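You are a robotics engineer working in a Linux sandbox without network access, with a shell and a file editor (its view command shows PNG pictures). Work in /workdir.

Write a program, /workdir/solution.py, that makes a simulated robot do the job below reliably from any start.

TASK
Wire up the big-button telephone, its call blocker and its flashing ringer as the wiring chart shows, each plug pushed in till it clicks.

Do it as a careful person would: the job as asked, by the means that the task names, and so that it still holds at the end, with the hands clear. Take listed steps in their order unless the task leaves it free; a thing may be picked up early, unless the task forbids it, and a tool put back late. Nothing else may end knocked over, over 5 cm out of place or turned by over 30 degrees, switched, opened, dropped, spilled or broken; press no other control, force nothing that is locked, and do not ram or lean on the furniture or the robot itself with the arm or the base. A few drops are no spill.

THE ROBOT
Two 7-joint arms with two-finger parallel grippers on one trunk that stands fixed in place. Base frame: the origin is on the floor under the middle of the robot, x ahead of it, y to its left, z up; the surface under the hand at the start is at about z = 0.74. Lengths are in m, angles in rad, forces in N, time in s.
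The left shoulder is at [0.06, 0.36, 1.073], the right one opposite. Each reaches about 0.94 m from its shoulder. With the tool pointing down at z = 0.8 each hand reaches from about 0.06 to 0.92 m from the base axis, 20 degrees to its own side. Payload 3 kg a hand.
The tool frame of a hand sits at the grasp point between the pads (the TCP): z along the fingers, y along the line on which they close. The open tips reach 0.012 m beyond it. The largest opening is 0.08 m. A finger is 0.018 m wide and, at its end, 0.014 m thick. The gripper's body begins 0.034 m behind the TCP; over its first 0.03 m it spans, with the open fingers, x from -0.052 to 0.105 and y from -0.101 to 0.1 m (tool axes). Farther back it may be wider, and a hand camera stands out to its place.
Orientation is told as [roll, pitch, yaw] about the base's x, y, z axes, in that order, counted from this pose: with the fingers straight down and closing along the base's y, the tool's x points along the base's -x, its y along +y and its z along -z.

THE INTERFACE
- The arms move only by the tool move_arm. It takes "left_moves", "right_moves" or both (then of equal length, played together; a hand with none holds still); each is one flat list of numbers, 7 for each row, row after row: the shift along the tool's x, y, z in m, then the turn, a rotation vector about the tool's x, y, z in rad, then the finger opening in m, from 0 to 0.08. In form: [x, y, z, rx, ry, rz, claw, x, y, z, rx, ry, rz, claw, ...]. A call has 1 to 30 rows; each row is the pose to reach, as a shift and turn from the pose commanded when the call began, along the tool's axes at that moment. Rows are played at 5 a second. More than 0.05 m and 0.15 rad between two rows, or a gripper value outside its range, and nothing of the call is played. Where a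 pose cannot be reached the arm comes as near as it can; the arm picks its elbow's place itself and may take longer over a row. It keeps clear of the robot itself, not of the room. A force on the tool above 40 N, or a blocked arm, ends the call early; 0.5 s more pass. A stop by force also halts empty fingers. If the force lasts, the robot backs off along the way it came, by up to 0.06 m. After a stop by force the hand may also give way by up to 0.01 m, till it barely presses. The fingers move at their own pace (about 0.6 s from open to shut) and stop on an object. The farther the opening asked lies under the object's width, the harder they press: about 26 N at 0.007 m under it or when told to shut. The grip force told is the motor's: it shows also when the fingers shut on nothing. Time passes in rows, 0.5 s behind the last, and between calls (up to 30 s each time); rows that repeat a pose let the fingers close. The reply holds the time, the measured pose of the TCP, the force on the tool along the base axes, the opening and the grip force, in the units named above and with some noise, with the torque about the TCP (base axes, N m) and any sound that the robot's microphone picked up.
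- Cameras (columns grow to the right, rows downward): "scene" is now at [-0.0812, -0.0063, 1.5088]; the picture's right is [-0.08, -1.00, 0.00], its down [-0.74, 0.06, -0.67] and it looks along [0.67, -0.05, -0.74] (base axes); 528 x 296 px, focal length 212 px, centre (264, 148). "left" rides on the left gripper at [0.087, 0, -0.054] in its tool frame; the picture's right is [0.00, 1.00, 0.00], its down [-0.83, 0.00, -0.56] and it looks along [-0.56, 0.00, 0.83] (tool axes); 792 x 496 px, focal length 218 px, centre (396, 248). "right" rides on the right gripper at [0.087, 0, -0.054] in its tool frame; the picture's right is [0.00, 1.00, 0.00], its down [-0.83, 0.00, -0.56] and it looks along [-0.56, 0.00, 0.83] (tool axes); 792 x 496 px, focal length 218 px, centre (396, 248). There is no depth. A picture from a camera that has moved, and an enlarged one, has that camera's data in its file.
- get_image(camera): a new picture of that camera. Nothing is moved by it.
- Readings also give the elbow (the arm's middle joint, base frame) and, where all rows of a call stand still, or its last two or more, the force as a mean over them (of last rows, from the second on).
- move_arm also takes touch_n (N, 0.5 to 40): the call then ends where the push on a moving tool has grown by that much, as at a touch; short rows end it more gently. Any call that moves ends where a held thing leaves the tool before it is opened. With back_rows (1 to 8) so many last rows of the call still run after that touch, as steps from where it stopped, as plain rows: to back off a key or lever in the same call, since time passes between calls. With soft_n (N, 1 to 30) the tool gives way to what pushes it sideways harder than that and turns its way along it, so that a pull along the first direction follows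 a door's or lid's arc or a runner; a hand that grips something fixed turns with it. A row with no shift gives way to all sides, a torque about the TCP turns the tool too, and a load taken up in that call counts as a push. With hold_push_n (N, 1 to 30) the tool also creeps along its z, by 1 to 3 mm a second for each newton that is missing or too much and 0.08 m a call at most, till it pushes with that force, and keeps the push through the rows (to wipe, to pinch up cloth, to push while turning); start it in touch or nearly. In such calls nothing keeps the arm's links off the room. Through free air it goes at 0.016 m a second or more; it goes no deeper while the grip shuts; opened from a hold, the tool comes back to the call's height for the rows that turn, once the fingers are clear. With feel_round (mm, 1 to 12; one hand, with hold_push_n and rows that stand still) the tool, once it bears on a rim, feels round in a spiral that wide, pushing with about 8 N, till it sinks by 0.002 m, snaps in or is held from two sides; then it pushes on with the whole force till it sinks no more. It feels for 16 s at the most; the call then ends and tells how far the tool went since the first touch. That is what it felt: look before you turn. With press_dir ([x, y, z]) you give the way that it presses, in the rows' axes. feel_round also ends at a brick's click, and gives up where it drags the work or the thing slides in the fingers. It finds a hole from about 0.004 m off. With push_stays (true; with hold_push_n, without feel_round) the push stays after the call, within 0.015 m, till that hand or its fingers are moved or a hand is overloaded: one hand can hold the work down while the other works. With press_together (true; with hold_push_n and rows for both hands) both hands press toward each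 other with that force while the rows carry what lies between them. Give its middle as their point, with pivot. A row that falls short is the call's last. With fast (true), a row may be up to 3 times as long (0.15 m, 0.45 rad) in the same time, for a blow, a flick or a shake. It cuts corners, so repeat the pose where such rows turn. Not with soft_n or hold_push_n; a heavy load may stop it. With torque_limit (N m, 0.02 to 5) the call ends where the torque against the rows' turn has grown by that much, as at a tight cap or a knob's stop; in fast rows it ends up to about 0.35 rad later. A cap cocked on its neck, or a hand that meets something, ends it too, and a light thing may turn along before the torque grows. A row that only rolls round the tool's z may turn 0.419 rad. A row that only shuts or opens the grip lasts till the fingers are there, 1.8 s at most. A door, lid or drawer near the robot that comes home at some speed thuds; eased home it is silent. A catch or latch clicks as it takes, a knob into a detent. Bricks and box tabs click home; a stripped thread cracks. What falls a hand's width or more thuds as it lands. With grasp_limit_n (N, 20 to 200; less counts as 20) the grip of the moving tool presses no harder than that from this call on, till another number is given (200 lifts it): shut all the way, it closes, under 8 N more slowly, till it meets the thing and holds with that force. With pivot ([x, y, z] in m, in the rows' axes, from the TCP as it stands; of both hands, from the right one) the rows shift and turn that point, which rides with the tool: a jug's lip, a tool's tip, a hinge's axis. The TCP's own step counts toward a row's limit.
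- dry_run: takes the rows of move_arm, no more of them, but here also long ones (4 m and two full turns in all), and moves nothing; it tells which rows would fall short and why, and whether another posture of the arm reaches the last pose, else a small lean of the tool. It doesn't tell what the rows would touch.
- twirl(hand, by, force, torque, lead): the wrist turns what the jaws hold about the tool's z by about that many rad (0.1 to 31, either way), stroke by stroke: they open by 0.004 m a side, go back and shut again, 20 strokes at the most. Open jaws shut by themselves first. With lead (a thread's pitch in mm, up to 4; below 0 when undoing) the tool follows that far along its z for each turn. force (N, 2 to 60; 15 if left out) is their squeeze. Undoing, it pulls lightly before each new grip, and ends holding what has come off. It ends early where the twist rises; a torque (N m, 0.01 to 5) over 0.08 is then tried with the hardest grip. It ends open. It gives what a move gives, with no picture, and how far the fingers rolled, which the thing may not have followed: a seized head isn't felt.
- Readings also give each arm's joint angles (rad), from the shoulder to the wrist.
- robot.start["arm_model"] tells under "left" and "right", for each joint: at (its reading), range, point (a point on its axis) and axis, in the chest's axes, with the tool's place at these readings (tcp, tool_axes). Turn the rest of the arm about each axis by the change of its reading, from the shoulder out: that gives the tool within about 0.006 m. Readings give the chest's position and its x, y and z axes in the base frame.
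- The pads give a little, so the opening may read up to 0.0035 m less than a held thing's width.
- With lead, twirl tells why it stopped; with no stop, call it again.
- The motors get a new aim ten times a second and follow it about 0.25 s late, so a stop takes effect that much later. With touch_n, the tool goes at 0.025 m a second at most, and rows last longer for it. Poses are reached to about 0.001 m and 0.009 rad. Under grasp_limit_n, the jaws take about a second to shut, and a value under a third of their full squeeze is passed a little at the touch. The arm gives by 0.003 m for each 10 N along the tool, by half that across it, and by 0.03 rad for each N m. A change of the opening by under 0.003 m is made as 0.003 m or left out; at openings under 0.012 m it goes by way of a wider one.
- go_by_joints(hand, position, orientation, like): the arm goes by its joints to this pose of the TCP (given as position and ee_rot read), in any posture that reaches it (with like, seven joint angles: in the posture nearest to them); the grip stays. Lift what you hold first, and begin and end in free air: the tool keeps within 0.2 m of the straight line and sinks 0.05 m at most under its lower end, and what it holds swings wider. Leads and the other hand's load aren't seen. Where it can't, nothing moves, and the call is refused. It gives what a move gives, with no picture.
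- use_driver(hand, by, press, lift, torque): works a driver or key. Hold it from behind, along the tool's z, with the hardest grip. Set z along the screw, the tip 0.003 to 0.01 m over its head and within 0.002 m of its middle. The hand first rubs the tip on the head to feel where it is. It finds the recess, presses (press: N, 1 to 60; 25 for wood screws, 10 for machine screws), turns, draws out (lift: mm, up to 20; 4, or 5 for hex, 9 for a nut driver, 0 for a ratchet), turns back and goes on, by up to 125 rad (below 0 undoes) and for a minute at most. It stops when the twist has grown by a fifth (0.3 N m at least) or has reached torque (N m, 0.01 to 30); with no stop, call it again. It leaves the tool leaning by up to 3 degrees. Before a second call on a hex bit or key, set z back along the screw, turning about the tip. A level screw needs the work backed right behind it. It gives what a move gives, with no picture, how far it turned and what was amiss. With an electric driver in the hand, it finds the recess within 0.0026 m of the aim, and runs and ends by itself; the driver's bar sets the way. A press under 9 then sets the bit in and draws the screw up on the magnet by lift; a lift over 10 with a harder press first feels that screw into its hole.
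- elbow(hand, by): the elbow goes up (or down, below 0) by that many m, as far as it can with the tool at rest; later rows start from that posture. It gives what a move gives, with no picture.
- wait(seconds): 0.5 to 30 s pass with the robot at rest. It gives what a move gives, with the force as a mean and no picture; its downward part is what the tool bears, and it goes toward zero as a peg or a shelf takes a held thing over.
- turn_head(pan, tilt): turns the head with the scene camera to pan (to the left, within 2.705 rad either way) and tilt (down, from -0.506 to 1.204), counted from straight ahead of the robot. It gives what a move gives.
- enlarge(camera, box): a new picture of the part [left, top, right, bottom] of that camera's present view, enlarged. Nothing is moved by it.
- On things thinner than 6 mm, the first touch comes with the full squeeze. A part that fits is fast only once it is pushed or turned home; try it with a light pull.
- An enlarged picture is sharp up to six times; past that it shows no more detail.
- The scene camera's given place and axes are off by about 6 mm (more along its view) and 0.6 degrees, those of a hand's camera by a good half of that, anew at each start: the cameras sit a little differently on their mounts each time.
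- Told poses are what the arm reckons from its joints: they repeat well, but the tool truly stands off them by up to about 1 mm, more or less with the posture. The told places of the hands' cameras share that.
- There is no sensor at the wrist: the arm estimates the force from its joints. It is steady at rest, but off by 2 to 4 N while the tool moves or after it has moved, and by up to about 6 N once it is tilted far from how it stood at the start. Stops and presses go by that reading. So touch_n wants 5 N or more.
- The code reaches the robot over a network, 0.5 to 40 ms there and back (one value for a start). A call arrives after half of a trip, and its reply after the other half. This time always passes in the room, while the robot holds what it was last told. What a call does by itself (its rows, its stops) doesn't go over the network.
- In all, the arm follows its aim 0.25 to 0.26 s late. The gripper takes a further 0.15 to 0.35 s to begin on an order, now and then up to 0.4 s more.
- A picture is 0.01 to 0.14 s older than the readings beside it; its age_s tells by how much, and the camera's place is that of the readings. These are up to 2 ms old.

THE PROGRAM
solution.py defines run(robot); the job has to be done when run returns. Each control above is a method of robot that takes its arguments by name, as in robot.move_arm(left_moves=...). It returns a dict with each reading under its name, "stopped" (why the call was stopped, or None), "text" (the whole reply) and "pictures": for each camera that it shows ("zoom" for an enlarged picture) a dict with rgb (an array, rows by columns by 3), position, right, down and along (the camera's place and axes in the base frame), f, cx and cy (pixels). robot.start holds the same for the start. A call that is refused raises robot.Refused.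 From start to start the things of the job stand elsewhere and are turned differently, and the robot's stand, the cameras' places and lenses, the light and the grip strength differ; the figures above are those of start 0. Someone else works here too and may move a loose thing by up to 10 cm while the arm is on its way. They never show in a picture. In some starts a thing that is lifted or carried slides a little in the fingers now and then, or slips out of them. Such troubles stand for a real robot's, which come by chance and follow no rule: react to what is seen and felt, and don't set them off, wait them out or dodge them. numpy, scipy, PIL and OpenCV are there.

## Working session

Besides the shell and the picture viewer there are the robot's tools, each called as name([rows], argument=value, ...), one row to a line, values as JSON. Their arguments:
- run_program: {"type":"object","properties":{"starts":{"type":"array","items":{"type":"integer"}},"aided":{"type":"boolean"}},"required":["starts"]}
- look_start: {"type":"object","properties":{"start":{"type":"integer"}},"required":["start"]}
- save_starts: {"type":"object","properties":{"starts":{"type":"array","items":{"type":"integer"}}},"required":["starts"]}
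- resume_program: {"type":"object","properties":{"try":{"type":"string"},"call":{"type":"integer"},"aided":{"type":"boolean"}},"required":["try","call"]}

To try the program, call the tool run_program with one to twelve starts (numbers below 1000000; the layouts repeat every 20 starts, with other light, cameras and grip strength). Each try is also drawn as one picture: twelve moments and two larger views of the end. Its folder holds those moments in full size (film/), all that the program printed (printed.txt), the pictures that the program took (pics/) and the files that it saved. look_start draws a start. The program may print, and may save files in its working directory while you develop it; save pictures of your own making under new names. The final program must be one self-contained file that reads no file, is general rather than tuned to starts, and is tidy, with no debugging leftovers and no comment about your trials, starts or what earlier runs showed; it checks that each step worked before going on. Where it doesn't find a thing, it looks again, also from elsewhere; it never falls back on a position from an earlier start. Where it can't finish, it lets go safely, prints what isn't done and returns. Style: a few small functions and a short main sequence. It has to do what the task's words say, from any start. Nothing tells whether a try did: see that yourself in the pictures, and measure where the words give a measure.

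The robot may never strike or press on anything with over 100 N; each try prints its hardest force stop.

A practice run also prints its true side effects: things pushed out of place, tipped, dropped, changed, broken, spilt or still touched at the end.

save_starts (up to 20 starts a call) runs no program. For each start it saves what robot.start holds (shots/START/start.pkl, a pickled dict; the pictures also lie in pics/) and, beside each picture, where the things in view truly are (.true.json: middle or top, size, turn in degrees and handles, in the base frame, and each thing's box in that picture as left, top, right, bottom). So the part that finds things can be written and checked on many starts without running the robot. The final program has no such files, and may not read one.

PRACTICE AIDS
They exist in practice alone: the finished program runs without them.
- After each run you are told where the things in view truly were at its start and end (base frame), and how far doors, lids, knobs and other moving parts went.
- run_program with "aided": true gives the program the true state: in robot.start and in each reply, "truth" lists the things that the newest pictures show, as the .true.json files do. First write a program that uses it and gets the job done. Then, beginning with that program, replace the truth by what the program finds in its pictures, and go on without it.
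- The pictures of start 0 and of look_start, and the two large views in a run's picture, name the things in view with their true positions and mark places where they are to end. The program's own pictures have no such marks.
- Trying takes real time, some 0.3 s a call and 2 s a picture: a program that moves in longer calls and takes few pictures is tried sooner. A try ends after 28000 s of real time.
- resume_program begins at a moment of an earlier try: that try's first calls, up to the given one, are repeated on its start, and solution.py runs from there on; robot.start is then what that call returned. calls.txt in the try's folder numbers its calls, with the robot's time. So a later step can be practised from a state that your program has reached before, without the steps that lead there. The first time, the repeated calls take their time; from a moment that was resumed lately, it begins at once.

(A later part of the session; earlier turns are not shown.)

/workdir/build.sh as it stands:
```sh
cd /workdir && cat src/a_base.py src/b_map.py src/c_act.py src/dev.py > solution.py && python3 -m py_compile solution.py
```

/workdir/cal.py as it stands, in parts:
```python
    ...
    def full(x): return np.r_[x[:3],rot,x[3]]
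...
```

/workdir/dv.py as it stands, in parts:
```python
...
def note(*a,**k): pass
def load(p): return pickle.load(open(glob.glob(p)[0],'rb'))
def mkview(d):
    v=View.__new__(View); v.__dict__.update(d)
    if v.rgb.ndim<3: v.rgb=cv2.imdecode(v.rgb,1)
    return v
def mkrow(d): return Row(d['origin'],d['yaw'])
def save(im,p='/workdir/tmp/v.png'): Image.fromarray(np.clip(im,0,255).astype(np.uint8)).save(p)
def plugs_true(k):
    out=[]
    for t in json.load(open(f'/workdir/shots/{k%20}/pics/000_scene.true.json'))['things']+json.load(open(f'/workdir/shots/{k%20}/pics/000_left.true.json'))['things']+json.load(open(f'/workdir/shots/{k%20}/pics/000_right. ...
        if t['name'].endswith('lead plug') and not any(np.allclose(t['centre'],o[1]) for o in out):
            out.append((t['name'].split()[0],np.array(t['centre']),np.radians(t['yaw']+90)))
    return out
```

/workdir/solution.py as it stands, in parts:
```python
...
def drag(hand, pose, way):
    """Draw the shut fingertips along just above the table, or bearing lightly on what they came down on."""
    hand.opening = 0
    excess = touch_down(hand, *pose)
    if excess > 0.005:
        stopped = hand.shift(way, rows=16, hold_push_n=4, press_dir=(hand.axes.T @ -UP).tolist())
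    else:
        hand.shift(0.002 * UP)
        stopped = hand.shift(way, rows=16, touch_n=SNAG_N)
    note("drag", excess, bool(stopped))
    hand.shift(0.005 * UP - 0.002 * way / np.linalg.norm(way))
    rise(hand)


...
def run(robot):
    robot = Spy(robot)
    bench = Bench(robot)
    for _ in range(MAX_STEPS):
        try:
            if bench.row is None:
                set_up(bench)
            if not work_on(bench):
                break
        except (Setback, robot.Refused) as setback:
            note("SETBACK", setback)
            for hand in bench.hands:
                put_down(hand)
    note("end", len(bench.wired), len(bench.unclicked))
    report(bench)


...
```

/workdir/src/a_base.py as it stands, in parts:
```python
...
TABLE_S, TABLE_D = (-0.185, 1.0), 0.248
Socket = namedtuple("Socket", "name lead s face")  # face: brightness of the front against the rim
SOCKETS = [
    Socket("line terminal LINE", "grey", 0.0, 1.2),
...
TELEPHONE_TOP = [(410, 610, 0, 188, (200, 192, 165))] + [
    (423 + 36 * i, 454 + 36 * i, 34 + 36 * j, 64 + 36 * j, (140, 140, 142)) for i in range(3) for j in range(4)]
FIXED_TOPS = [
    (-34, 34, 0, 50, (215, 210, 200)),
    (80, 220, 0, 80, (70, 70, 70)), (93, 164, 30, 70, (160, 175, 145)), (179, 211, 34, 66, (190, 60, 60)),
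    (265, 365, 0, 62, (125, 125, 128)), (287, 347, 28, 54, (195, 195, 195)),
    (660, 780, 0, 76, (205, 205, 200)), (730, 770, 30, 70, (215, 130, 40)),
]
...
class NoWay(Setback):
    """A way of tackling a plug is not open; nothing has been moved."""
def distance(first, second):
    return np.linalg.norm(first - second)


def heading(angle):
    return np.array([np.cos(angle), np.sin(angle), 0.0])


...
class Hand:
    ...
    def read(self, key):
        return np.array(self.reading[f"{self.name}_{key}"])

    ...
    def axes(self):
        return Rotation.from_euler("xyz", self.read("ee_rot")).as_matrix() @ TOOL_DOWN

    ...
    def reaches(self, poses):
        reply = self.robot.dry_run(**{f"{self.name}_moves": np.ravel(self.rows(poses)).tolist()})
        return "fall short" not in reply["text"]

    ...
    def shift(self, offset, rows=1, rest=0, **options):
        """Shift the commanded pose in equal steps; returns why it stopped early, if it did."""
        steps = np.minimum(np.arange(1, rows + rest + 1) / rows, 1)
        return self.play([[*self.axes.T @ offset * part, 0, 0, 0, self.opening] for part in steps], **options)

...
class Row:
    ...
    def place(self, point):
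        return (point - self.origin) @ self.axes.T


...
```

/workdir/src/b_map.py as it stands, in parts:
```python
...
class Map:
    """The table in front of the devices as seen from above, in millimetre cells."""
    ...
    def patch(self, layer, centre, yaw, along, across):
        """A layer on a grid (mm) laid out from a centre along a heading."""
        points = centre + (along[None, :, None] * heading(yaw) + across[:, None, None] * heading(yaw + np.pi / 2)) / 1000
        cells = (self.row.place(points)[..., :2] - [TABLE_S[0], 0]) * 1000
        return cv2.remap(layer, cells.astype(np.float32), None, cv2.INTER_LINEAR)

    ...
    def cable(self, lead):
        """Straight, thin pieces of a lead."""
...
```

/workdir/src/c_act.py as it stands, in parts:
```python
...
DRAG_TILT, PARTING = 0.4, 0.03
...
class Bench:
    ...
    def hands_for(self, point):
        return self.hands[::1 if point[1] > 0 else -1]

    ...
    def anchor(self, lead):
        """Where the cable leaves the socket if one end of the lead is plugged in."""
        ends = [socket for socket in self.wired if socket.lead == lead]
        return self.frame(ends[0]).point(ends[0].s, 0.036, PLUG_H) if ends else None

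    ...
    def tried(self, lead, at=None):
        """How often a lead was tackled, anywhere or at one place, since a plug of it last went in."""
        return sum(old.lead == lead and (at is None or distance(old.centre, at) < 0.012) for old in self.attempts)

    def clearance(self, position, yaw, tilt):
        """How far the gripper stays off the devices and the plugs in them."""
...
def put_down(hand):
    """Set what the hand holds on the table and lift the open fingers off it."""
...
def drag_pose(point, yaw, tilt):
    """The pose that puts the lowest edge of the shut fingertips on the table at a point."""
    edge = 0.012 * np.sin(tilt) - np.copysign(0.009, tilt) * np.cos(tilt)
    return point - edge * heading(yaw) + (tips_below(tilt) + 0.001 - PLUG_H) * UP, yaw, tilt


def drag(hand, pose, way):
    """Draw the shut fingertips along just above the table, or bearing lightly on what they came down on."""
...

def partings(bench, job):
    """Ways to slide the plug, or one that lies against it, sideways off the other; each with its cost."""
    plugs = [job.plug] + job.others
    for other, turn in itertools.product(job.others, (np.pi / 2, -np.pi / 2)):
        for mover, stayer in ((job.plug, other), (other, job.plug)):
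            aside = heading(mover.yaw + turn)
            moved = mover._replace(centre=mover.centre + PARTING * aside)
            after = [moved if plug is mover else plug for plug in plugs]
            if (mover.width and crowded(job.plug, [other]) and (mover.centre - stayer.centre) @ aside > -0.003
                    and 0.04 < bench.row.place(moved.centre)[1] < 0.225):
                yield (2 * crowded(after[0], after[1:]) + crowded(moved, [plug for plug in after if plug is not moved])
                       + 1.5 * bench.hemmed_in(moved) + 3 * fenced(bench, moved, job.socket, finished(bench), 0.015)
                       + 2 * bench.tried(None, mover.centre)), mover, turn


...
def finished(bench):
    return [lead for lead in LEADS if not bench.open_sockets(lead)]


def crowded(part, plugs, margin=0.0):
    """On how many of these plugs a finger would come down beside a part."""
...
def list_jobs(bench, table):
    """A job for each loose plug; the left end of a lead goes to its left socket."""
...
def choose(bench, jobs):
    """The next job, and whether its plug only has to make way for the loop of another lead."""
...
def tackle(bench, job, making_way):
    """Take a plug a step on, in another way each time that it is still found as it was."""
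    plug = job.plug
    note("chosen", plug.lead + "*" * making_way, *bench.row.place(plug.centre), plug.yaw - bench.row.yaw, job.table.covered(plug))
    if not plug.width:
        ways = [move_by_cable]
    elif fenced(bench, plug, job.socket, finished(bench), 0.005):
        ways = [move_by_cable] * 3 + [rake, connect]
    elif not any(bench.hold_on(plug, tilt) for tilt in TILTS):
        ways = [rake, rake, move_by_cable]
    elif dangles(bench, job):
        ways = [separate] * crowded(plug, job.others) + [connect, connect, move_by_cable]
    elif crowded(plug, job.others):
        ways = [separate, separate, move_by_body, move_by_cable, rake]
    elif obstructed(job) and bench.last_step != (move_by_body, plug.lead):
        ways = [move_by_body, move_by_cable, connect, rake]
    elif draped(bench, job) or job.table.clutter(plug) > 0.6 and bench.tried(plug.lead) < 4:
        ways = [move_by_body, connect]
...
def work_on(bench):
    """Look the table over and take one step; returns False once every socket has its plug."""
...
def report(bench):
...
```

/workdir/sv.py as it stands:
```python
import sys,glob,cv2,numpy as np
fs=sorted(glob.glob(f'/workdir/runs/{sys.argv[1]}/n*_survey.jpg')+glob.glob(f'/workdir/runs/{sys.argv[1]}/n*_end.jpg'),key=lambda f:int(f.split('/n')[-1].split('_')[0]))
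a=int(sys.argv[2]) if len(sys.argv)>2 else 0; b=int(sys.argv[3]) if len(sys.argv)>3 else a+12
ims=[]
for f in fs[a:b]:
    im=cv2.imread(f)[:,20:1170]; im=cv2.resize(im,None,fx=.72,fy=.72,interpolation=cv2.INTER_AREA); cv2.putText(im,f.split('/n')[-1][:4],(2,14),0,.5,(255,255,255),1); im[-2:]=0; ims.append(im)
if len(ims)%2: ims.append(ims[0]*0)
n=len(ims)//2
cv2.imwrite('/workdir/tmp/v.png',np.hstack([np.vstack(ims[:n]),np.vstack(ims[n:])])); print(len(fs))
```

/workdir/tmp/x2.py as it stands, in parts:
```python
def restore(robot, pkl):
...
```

```bash
cd /workdir && cat mkx.sh; cat tmp/x1.py; cat dv.py; cat tmp/t4.py; cat lc.sh sm.sh; sed -n '/^\[17 /,/^\[28 /p' runs/030_start117/log.txt | cut -c1-200; grep snag runs/030_*/log.txt | cut -c1-260
```

```text
# sh mkx.sh run_start noteno : solution.py = sources + x2 (restore) + state + x1
python3 - <<P > tmp/xs.py
import pickle,glob
v=pickle.load(open(glob.glob('/workdir/runs/$1/d%03d_*.pkl'%$2)[0],'rb')); print('STATE=',repr(pickle.dumps((None,)+tuple(v[1:]))))
P
cat src/a_base.py src/b_map.py src/c_act.py src/dev.py tmp/x2.py tmp/xs.py tmp/x1.py > solution.py
def run(robot):
    b=restore(robot,STATE); k=SOCKETS[1] if len(b.wired)<4 else SOCKETS[6]
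    b.wired.add(k); b.unclicked[k]=0
    for i in range(3):
        if not b.unclicked: break
        try: work_on(b)
        except Setback as e:
            note('SETBACK',e); [put_down(h) for h in b.hands]
    print(''.join(l[:100].rstrip()+'\n' for l in open('log.txt') if 'socket' not in l))
import sys,json,pickle,glob
for _f in sorted(glob.glob('/workdir/src/[a-c]_*.py')): exec(open(_f).read())
from PIL import Image
np.set_printoptions(precision=4,suppress=True,linewidth=220)
def note(*a,**k): pass
def load(p): return pickle.load(open(glob.glob(p)[0],'rb'))
def mkview(d):
    v=View.__new__(View); v.__dict__.update(d)
    if v.rgb.ndim<3: v.rgb=cv2.imdecode(v.rgb,1)
    return v
def mkrow(d): return Row(d['origin'],d['yaw'])
def save(im,p='/workdir/tmp/v.png'): Image.fromarray(np.clip(im,0,255).astype(np.uint8)).save(p)
def plugs_true(k):
    out=[]
    for t in json.load(open(f'/workdir/shots/{k%20}/pics/000_scene.true.json'))['things']+json.load(open(f'/workdir/shots/{k%20}/pics/000_left.true.json'))['things']+json.load(open(f'/workdir/shots/{k%20}/pics/000_right.true.json'))['things']:
        if t['name'].endswith('lead plug') and not any(np.allclose(t['centre'],o[1]) for o in out):
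            out.append((t['name'].split()[0],np.array(t['centre']),np.radians(t['yaw']+90)))
    return out
exec(open('/workdir/dv.py').read())
from multiprocessing import Pool
class B(Bench):
    def __init__(s): s.attempts=[]
def f(p):
    views,row,phone,wired=load(p); b=B(); b.row=mkrow(row); b.phone=mkrow(phone); b.wired={Socket(*w) for w in wired}
    m=Map([mkview(v) for v in views],b.row,b.phone); J=list_jobs(b,m)
    return [(p[14:-11],j.plug.lead,'dangles' if dangles(b,j) else 'draped') for j in J if dangles(b,j) or draped(b,j)]
if __name__=='__main__':
    ps=glob.glob('/workdir/runs/028_*/d010_survey.pkl')+glob.glob('/workdir/runs/020_*/d010_survey.pkl')+sorted(glob.glob('/workdir/runs/028_*/d0[2-9]*_survey.pkl'))[::3]+glob.glob('/workdir/runs/020_start3/d0[2-7]*')
    print(len(ps),sum(Pool(2).map(f,ps),[]))
# compact log: sh lc.sh run_start [from note] [to note]
awk -v a=${2:-0} -v b=${3:-99999} '{n=substr($1,2)+0} n>=a && n<=b' runs/$1/log.txt | grep -E "\] (chosen|SETBACK|push|tug|rake|move|connect|stopped|doubt|unwired|press|reseat|part|snag|excess|heard (pop|thud)|lay)|drag.*True" | sed -e 's/  */ /g; s/\[ /[/g; s/\([0-9]\.[0-9][0-9][0-9]\)[0-9]*/\1/g; s/0\.\([0-9]\)/.\1/g; s/stopped stopped in//; s/the force on the tool passed its limit at//; s/(the readings.*//; s/SETBACK something is in the way.*/INWAY/; s/push True.*/OK/; s/rake .*/rake/; s/\(connect [lr]\)[a-z]*/\1/' | awk '/chosen/{printf "\n%s%s %s %s %s %.1f", $1,$2,$4,$5,$6,$8; next} {$1="";$2=""; printf " |%s", substr($0,3,46)}'; echo
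# usage: sh sm.sh runno  -> one line per start
for d in runs/$1_start*; do echo "$(basename $d): steps $(grep -c chosen $d/log.txt) rake $(grep -c '\] rake' $d/log.txt) part $(grep -c '\] part' $d/log.txt) tug $(grep -c '\] tug' $d/log.txt) move $(grep -c '\] move' $d/log.txt) probes $(grep -c '\] probe' $d/log.txt) setb $(grep -c SETBACK $d/log.txt) thud $(grep -c thud $d/log.txt) stop $(grep -c '\] stopped' $d/log.txt) $(grep '\] end ' $d/log.txt | cut -d']' -f2)"; done
[17 c52] chosen black 0.4568 0.1116 0.006 -0.6622 0.0
[18 c53] connect left power block 6 V 0.12
[19 c56] socket power block 6 V 0.9767
[20 c58] socket power block 6 V 0.9597
[21 c58] meet power block 6 V 0.0001 [ 0.2909 -0.0004  0.0296]
[22 c61] close (array([0.4576, 0.1112, 0.006 ]), np.float64(-0.6622469645084327), np.float32(0.8913441))
[23 c67] grip 0.0028 0.0 0.0108 40.0 [0.455  0.1153 0.0165]
[24 c74] probe (0, 0) [ 0.      0.0048 -0.0008] [ 3.5  0.2 -2.2]
[25 c85] heard snap
[26 c85] push True 0 -0.0377 [ 0.3576 14.7446 -0.5   ]
[27 c97] phone 0.5564 [0.51 0.   0.  ] -0.0175
[28 c101] survey
runs/030_start100/log.txt:[203 c791] snag None [ 0.1458 -0.0048 -0.0772] [ 0.5878 -0.4759  0.8638] [-0.3 -1.4 -2.1] [-2.834 -0.634  2.37   1.948 -2.155 -0.583  2.079]
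runs/030_start106/log.txt:[133 c542] snag stopped in row 5 ( [ 0.0206 -0.0068  0.0005] [ 0.6017 -0.2757  0.8057] [ 4.7 -0.5 -0.7] [ 0.668  0.522 -0.466  2.204  0.243  0.492  1.635]
runs/030_start108/log.txt:[175 c713] snag None [-0.0412  0.0047  0.0149] [ 0.5104 -0.5091  0.7944] [ 0.9  1.2 -0.5] [-2.859 -0.695  2.283  2.302 -1.574 -0.578  1.4  ]
runs/030_start108/log.txt:[177 c718] snag None [ 0.064  -0.0055 -0.0582] [ 0.4868 -0.5043  0.8823] [ 3.2  0.  -1.1] [-2.826 -0.435  2.271  2.206 -2.304 -0.569  2.065]
runs/030_start111/log.txt:[287 c1052] snag stopped in row 1 ( [ 0.0443  0.0254 -0.001 ] [0.5093 0.2203 0.8043] [ 5.1  2.1 -2.4] [ 0.525  0.328 -0.202  2.482 -0.169  0.342  1.789]
runs/030_start111/log.txt:[295 c1078] snag stopped in row 1 ( [ 0.0409  0.0253 -0.0006] [0.5068 0.2204 0.8047] [10.6  1.1 -3.7] [ 0.728  0.344 -0.374  2.48   0.019  0.365  1.838]
runs/030_start116/log.txt:[190 c743] snag None [-0.0016 -0.0012 -0.038 ] [ 0.5701 -0.3441  0.827 ] [-0.7 -0.1 -0.5] [-2.381 -0.742  2.161  2.136 -1.815 -0.585  2.075]
```

```bash
cd /workdir && cat tmp/x2.py; sed -n 58,100p runs/030_start117/calls.txt | cut -c1-110; ls runs/030_start117/pics | sed -n 30,60p | tr '\n' ' '
```

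```text
def restore(robot, pkl):
    robot = Spy(robot)
    robot.start["pictures"]={n:robot.get_image(camera=n)["pictures"][n] for n in ('left','right')}
    views,row,phone,wired=pickle.loads(pkl)
    b=Bench(robot); b.row=Row(row['origin'],row['yaw']); b.phone=Row(phone['origin'],phone['yaw']); b.wired={Socket(*w) for w in wired}
    for h in b.hands:
        r,p,y=h.read('ee_rot'); h.yaw,h.tilt=y,-p
        calibrate(h)
    return b
def plugs_of(b):
    t=b.survey(); J=list_jobs(b,t); note('survey',image=draw_map(t)[0])
    return {(j.plug.lead,'L' if j.socket==b.open_sockets(j.plug.lead)[0] else 'R'):j for j in J}
58 75.3 s enlarge
59 76.8 s move_arm
60 79.0 s move_arm
61 79.0 s enlarge
62 80.4 s move_arm
63 81.7 s move_arm
64 84.0 s move_arm
65 86.9 s move_arm
66 87.6 s move_arm
67 89.3 s move_arm
68 91.8 s move_arm
69 98.9 s move_arm
70 102.6 s move_arm
71 103.3 s move_arm
72 104.3 s move_arm
73 105.2 s move_arm
74 107.7 s move_arm
75 108.7 s move_arm
76 109.6 s move_arm
77 110.5 s move_arm
78 111.5 s move_arm
79 112.4 s move_arm
80 113.3 s move_arm
81 114.3 s move_arm
82 115.2 s move_arm
83 116.1 s move_arm
84 117.1 s move_arm
85 118.0 s move_arm
86 118.9 s move_arm
87 120.9 s move_arm
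88 121.6 s move_arm
89 123.5 s move_arm
90 125.0 s move_arm
91 126.5 s move_arm
92 128.3 s move_arm
93 128.3 s enlarge
94 131.0 s move_arm
95 131.0 s enlarge
96 133.9 s move_arm
97 134.0 s get_image
98 135.6 s move_arm
99 135.7 s enlarge
100 138.2 s move_arm
032_zoom.png 035_zoom.json 035_zoom.png 039_zoom.json 039_zoom.png 053_right.json 053_right.png 055_zoom.json 055_zoom.png 058_zoom.json 058_zoom.png 060_zoom.json 060_zoom.png 063_zoom.json 063_zoom.png 068_zoom.json 068_zoom.png 070_zoom.json 070_zoom.png 074_zoom.json 074_zoom.png 1001_zoom.json 1001_zoom.png 1003_zoom.json 1003_zoom.png 1005_zoom.json 1005_zoom.png 1007_right.json 1007_right.png 1009_zoom.json 1009_zoom.png 
```

View /workdir/runs/030_start117/n022_close.jpg

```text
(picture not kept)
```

```bash
cd /workdir && python3 - <<'P'
p='src/c_act.py'; t=open(p).read()
t=t.replace('''def partings(bench, job):''','''def sweeps(bench, job):
    """Strokes that draw a piece of the cable outward, short of the loops that are plugged in; each with its cost."""
    plug, row, out = job.plug, bench.row, bench.row.axes[1]
    ends = [end for end in (plug.centre, bench.anchor(plug.lead)) if end is not None]
    loops = sum((job.table.colours[lead] for lead in finished(bench)), np.zeros_like(job.table.things))
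    for piece in job.table.cable(plug.lead):
        start = piece.centre - 0.022 * out
        lane = job.table.patch(loops, start, row.yaw, -np.arange(-10, 250), np.arange(-20, 21))
        length = min(np.argmax(np.r_[lane.sum(1) > 3, True]) / 1000 - 0.03, 0.22 - row.place(start)[1])
        gain = sum(distance(start + length * out, end) - distance(piece.centre, end) for end in ends)
        if (length > 0.05 and gain > 0.02 and abs(heading(piece.yaw) @ out) < 0.7
                and bench.clearance(*drag_pose(start, row.yaw, DRAG_TILT)) > 0.005):
            yield (-20 * min(gain, 0.12) + 3 * distance(piece.centre, plug.centre) + 3 * crowded(piece, job.others, 0.01)
                   + 2 * bench.tried(None, piece.centre)), piece, start, length * out


def sweep(bench, job):
    """Draw a plug that is out of the fingers' reach along by a bight of its cable."""
    for cost, piece, start, way in sorted(sweeps(bench, job), key=lambda stroke: stroke[0]):
        hand, pose = bench.hands_for(start)[0], drag_pose(start, bench.row.yaw, DRAG_TILT)
        if hand.reaches([pose, drag_pose(start + way, bench.row.yaw, DRAG_TILT)]):
            note("sweep", cost, bench.row.place(start)[:2], np.linalg.norm(way))
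            bench.attempts.append(piece._replace(lead=None))
            return drag(hand, pose, way)
    raise NoWay(f"the {job.plug.lead} cable cannot be drawn outward")


def partings(bench, job):''')
t=t.replace('''        ways = [move_by_cable]
    elif fenced''','''        ways = [move_by_cable] * 3 + [sweep]
    elif fenced''')
t=t.replace("ways = [move_by_cable] * 3 + [rake, connect]","ways = [move_by_cable] * 3 + [rake, connect, sweep]")
t=t.replace("ways = [rake, rake, move_by_cable]","ways = [rake, rake, move_by_cable, sweep]")
open(p,'w').write(t)
P
sed -i 's/|lay)/|lay|sweep)/' lc.sh
cat > tmp/t5.py <<'P'
exec(open('/workdir/dv.py').read())
class B(Bench):
    def __init__(s): s.attempts=[]
for a in sys.argv[1:]:
    r,n=a.split(':')
    views,row,phone,wired=load(f'/workdir/runs/{r}/d{int(n):03d}_survey.pkl'); b=B(); b.row=mkrow(row); b.phone=mkrow(phone); b.wired={Socket(*w) for w in wired}
    m=Map([mkview(v) for v in views],b.row,b.phone); J=list_jobs(b,m); j,_=choose(b,J)
    print(a,j.plug.lead,b.row.place(j.plug.centre))
    for c,p,s,w in sorted(sweeps(b,j),key=lambda x:x[0])[:5]: print(round(c,2),b.row.place(s),np.linalg.norm(w).round(3))
P
python3 tmp/t5.py 030_start117:225 030_start117:228 030_start117:231 030_start111:227 030_start117:076
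cat > tmp/x1.py <<'P'
def run(robot):
    b=restore(robot,STATE)
    for i in range(12):
        try:
            if not work_on(b): break
        except Setback as e:
            note('SETBACK',e); [put_down(h) for h in b.hands]
    report(b)
P
```

```text
030_start117:225 red [0.196  0.0295 0.006 ]
030_start117:228 red [0.193  0.0302 0.006 ]
030_start117:231 red [0.198  0.0296 0.006 ]
030_start111:227 white [0.6108 0.1488 0.006 ]
030_start117:076 black [0.2927 0.1483 0.006 ]
```

```bash
cd /workdir && cat > tmp/t6.py <<'P'
exec(open('/workdir/tmp/t5.py').read())
row=b.row; out=row.axes[1]
loops = sum((m.colours[lead] for lead in finished(b)), np.zeros_like(m.things))
save(np.vstack([loops*255,loops*m.things*255]))
for piece in m.cable(j.plug.lead)[::3]:
    start = piece.centre - 0.022 * out
    lane = m.patch(loops, start, row.yaw, -np.arange(-10, 250), np.arange(-20, 21))
    print(row.place(piece.centre)[:2], lane.shape, np.argmax(np.r_[lane.sum(0) > 3, True]), round(b.clearance(*drag_pose(start, row.yaw, DRAG_TILT)),3))
P
python3 tmp/t6.py 030_start117:225
```

```text
030_start117:225 red [0.196  0.0295 0.006 ]
[0.1898 0.0325] (41, 260) 0 -0.006
[0.7405 0.0393] (41, 260) 231 -0.005
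[0.3101 0.0458] (41, 260) 0 -0.001
[0.3269 0.0506] (41, 260) 153 0.001
[0.3423 0.0545] (41, 260) 144 -0.002
[0.7124 0.0591] (41, 260) 190 -0.002
[0.7026 0.0622] (41, 260) 42 -0.003
[0.3727 0.0654] (41, 260) 119 0.016
[0.6695 0.0701] (41, 260) 0 -0.004
[0.4125 0.071 ] (41, 260) 80 0.008
[0.4208 0.0732] (41, 260) 70 0.01
[0.4291 0.0753] (41, 260) 51 0.006
[0.4369 0.0772] (41, 260) 15 0.005
[0.4994 0.0778] (41, 260) 260 0.006
[0.527  0.0775] (41, 260) 260 0.007
[0.4446 0.0785] (41, 260) 0 0.006
[0.4528 0.0793] (41, 260) 0 0.007
[0.6053 0.0799] (41, 260) 66 0.013
[0.5803 0.0823] (41, 260) 3 0.011
```

View /workdir/tmp/v.png

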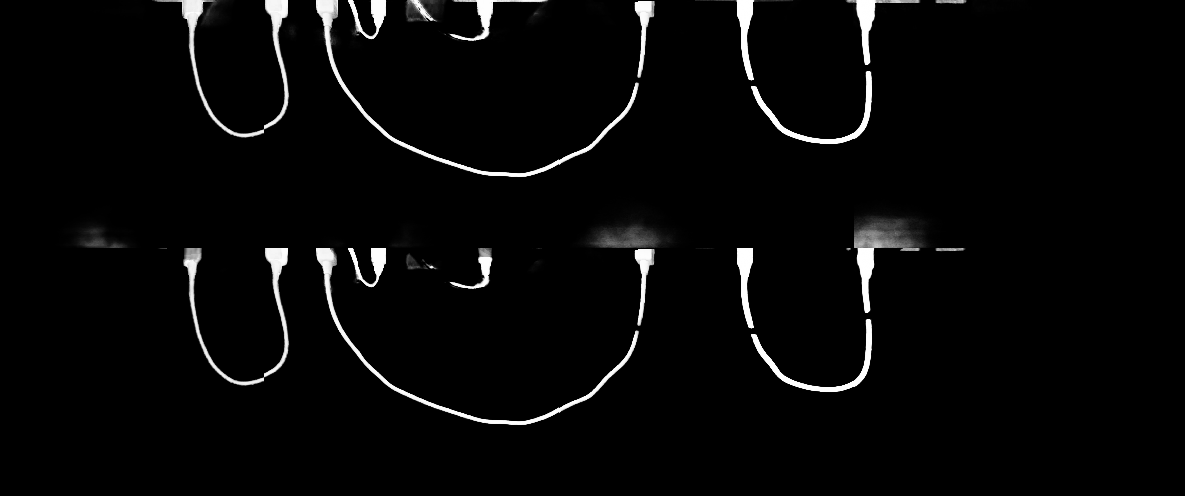

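```bash
cd /workdir && python3 - <<'P'
p='src/c_act.py'; t=open(p).read()
t=t.replace("sum((job.table.colours[lead] for lead in finished(bench)), np.zeros_like(job.table.things))","job.table.things * sum(job.table.colours[lead] for lead in finished(bench))")
t=t.replace("lane.sum(1) > 3","lane.sum(0) > 3")
t=t.replace("and bench.clearance(*drag_pose(start, row.yaw, DRAG_TILT)) > 0.005):\n            yield (-20","and bench.clearance(*drag_pose(start, row.yaw, DRAG_TILT)) > 0.003):\n            yield (-20")
open(p,'w').write(t)
P
python3 tmp/t5.py 030_start117:225 030_start117:228 030_start117:231 030_start111:227 030_start117:076 && sh mkx.sh 030_start117 225
```

```text
030_start117:225 red [0.196  0.0295 0.006 ]
-1.28 [0.4826 0.0562 0.006 ] 0.164
-1.26 [0.4909 0.056  0.006 ] 0.164
-1.24 [0.4994 0.0558 0.006 ] 0.164
-1.23 [0.5089 0.0555 0.006 ] 0.164
-1.21 [0.518  0.0555 0.006 ] 0.164
030_start117:228 red [0.193  0.0302 0.006 ]
-1.27 [0.479  0.0563 0.006 ] 0.164
-1.25 [0.4875 0.0558 0.006 ] 0.164
-1.23 [0.497  0.0555 0.006 ] 0.164
-1.21 [0.506  0.0555 0.006 ] 0.164
-1.19 [0.515  0.0555 0.006 ] 0.164
030_start117:231 red [0.198  0.0296 0.006 ]
-1.29 [0.4811 0.0566 0.006 ] 0.163
-1.28 [0.4881 0.0561 0.006 ] 0.164
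-1.26 [0.4966 0.0557 0.006 ] 0.164
-1.24 [0.506  0.0555 0.006 ] 0.164
-1.23 [0.515  0.0555 0.006 ] 0.164
030_start111:227 white [0.6108 0.1488 0.006 ]
-0.55 [0.3267 0.0845 0.006 ] 0.135
-0.53 [0.335  0.0865 0.006 ] 0.133
-0.52 [0.3419 0.0888 0.006 ] 0.131
030_start117:076 black [0.2927 0.1483 0.006 ]
```

resume_program(try="030_start117", call=896)

```text
start 117: the program ran to its end; ended at 1501 s after 87 calls; force stops 0; side effects: none; picture: runs/031_start117/film.png
truly, at the start (base frame, m): grey telephone lead middle [0.577, 0.122, 0.745]; grey lead plug middle [0.663, 0.248, 0.746], turned -39.0 degrees; grey lead plug middle [0.519, -0.017, 0.746], turned 165.0 degrees; white telephone lead middle [0.505, 0.011, 0.743]; white lead plug middle [0.551, 0.264, 0.746], turned -8.0 degrees; white lead plug middle [0.474, -0.244, 0.746], turned 175.0 degrees; blue telephone lead middle [0.57, -0.318, 0.743]; blue lead plug middle [0.532, -0.154, 0.746], turned 14.0 degrees; blue lead plug middle [0.606, -0.483, 0.746], turned -167.0 degrees; black telephone lead middle [0.443, -0.068, 0.723]; black lead plug middle [0.382, -0.051, 0.612], turned -129.0 degrees; black lead plug middle [0.549, -0.143, 0.747], turned 49.0 degrees; red telephone lead middle [0.543, -0.013, 0.746]; red lead plug middle [0.615, 0.267, 0.746], turned -16.0 degrees; red lead plug middle [0.545, -0.296, 0.746], turned 170.0 degrees; big-button telephone handset middle [0.742, -0.278, 0.815], turned -96.0 degrees
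truly, at the end (base frame, m): grey telephone lead middle [0.61, 0.251, 0.761]; grey lead plug middle [0.696, 0.3, 0.77], turned -96.0 degrees; grey lead plug middle [0.686, 0.197, 0.77], turned -96.0 degrees; white telephone lead middle [0.553, 0.005, 0.752]; white lead plug middle [0.68, 0.151, 0.77], turned -96.0 degrees; white lead plug middle [0.648, -0.161, 0.77], turned -98.0 degrees; blue telephone lead middle [0.543, -0.315, 0.755]; blue lead plug middle [0.637, -0.251, 0.77], turned -96.0 degrees; blue lead plug middle [0.622, -0.388, 0.77], turned -96.0 degrees; black telephone lead middle [0.666, 0.088, 0.793]; black lead plug middle [0.673, 0.106, 0.77], turned -96.0 degrees; black lead plug middle [0.662, 0.01, 0.77], turned 86.0 degrees; red telephone lead middle [0.515, -0.212, 0.756]; red lead plug middle [0.657, -0.037, 0.77], turned 85.0 degrees; red lead plug middle [0.613, -0.442, 0.77], turned 82.0 degrees; big-button telephone handset middle [0.743, -0.278, 0.815], turned -96.0 degrees
Done: all ten plugs have clicked in.
```

```bash
cd /workdir; sh lc.sh 031_start117; python3 sv.py 031_start117
```

```text
[3c14] red .196 .030 1.7 |sweep -1.273 [.481 .056] .163 |doubt call blocker PHONE .577
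[10c36] red .296 .065 0.6 |connect r power block 9 V .12 |OK
3
```

View /workdir/tmp/v.png

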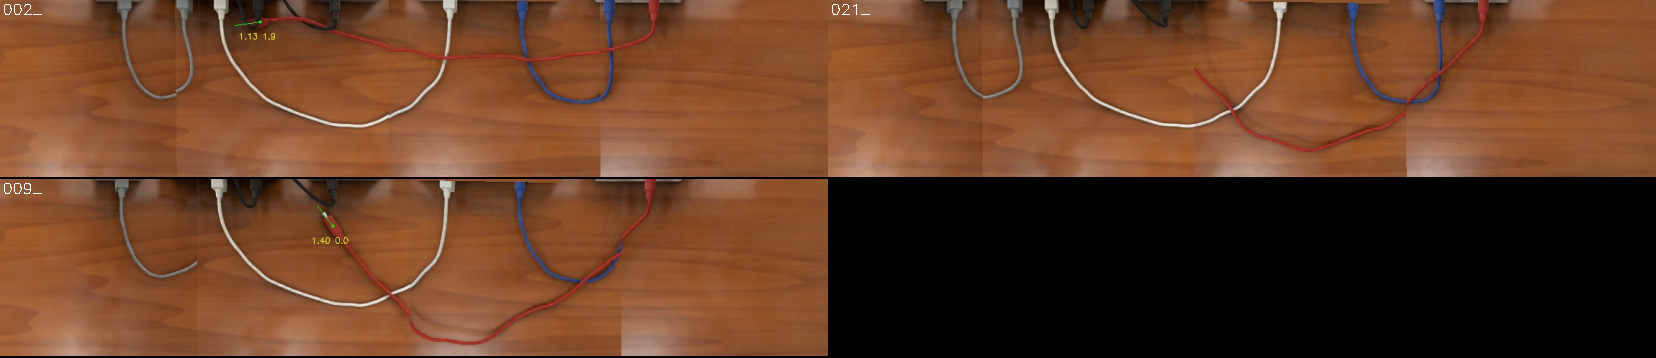

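```bash
cd /workdir; cat > tmp/t7.py <<'P'
exec(open('/workdir/dv.py').read())
rows={}
for p in glob.glob('/workdir/runs/0[23]*_start*/d010_survey.pkl'):
    k=int(p.split('start')[1].split('/')[0])%20
    if k not in rows: rows[k]=mkrow(pickle.load(open(p,'rb'))[1])
print(sorted(rows))
im=np.full((520,1300,3),(150,100,70),np.uint8)
pal = {'grey': (170, 170, 170), 'white': (255, 255, 255), 'black': (0, 0, 0), 'red': (255, 40, 40), 'blue': (60, 90, 255)}
def px(s,d): return (int(200+s*1000),int(150+d*1000))
for l,r,a,b,c in FIXED_TOPS+TELEPHONE_TOP[:1]: cv2.rectangle(im,px(l/1000,-a/1000),px(r/1000,-b/1000),(200,200,120),1)
cv2.line(im,px(-.2,.25),px(1.1,.25),(0,255,0),1)
for k,row in sorted(rows.items()):
    for lead,c,y in plugs_true(k):
        s,d,h=row.place(c); s2,d2,_=row.place(c+0.02*heading(y))
        cv2.circle(im,px(s,d),4,pal[lead],-1); cv2.line(im,px(s,d),px(s2,d2),pal[lead],1); cv2.putText(im,str(k),px(s+.003,d+.014),0,.35,pal[lead],1)
        if abs(h-.006)>.004: print(k,lead,round(s,3),round(d,3),round(h,3))
save(im)
P
python3 tmp/t7.py
```

```text
[0, 1, 2, 3, 4, 5, 6, 7, 8, 9, 10, 11, 12, 13, 14, 15, 16, 17, 18, 19]
2 black 0.438 0.283 -0.036
3 black 0.54 -0.067 0.063
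4 black 0.411 0.284 -0.021
9 black 0.423 0.288 -0.071
```

View /workdir/tmp/v.png

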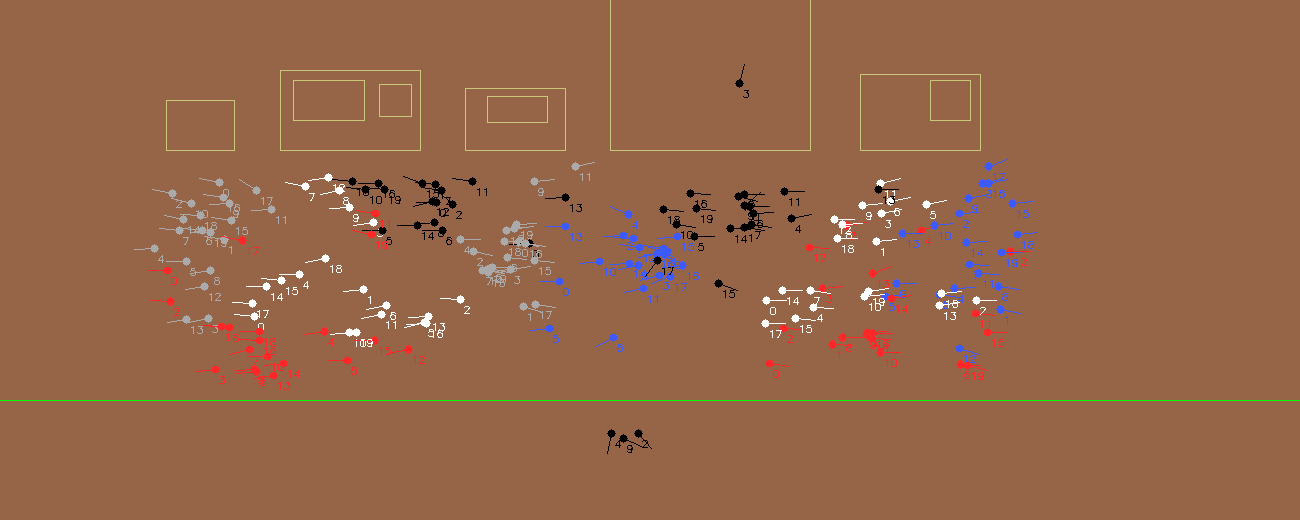

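```bash
cd /workdir && python3 - <<'P'
p='src/a_base.py'; t=open(p).read()
t=t.replace('''Socket = namedtuple("Socket", "name lead s face")  # face: brightness of the front against the rim
SOCKETS = [''','''
# The wiring chart: each socket with its lead, its place and the brightness of its device's front against its rim.
Socket = namedtuple("Socket", "name lead s face")
SOCKETS = [''')
open(p,'w').write(t)
P
cat > final.py <<'P'
# builds the final solution.py (or the path given) from src/, without the development hooks
import re,sys,ast
t=''.join(open(f'/workdir/src/{n}.py').read() for n in ('a_base','b_map','c_act'))
drop=re.compile(r'\s*(note\(|if share < 0\.6: note|robot = Spy|self\.tone, self\.fits|self\.fits\[)')
t=''.join(l for l in t.splitlines(True) if not drop.match(l))
t=t.replace(' as setback:',':').replace('stopped = hand.shift(way','hand.shift(way')
t=re.sub(r'for cost, ([a-z, ]+) in sorted\(',r'for _, \1 in sorted(',t)
ast.parse(t); assert 'note(' not in t and 'Spy' not in t
open(sys.argv[1] if len(sys.argv)>1 else '/workdir/solution.py','w').write(t)
print(len(t.splitlines()),'lines; longest',max(map(len,t.splitlines())))
P
python3 final.py tmp/final.py; python3 -m pyflakes tmp/final.py 2>&1 | head; awk 'length>120{print FILENAME": "FNR": "length}' tmp/final.py; sh build.sh; cp solution.py tmp/solution_032.py
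```

```text
1199 lines; longest 122
python3.13: No module named pyflakes
tmp/final.py: 464: 121
tmp/final.py: 909: 121
tmp/final.py: 974: 122
tmp/final.py: 1095: 121
```

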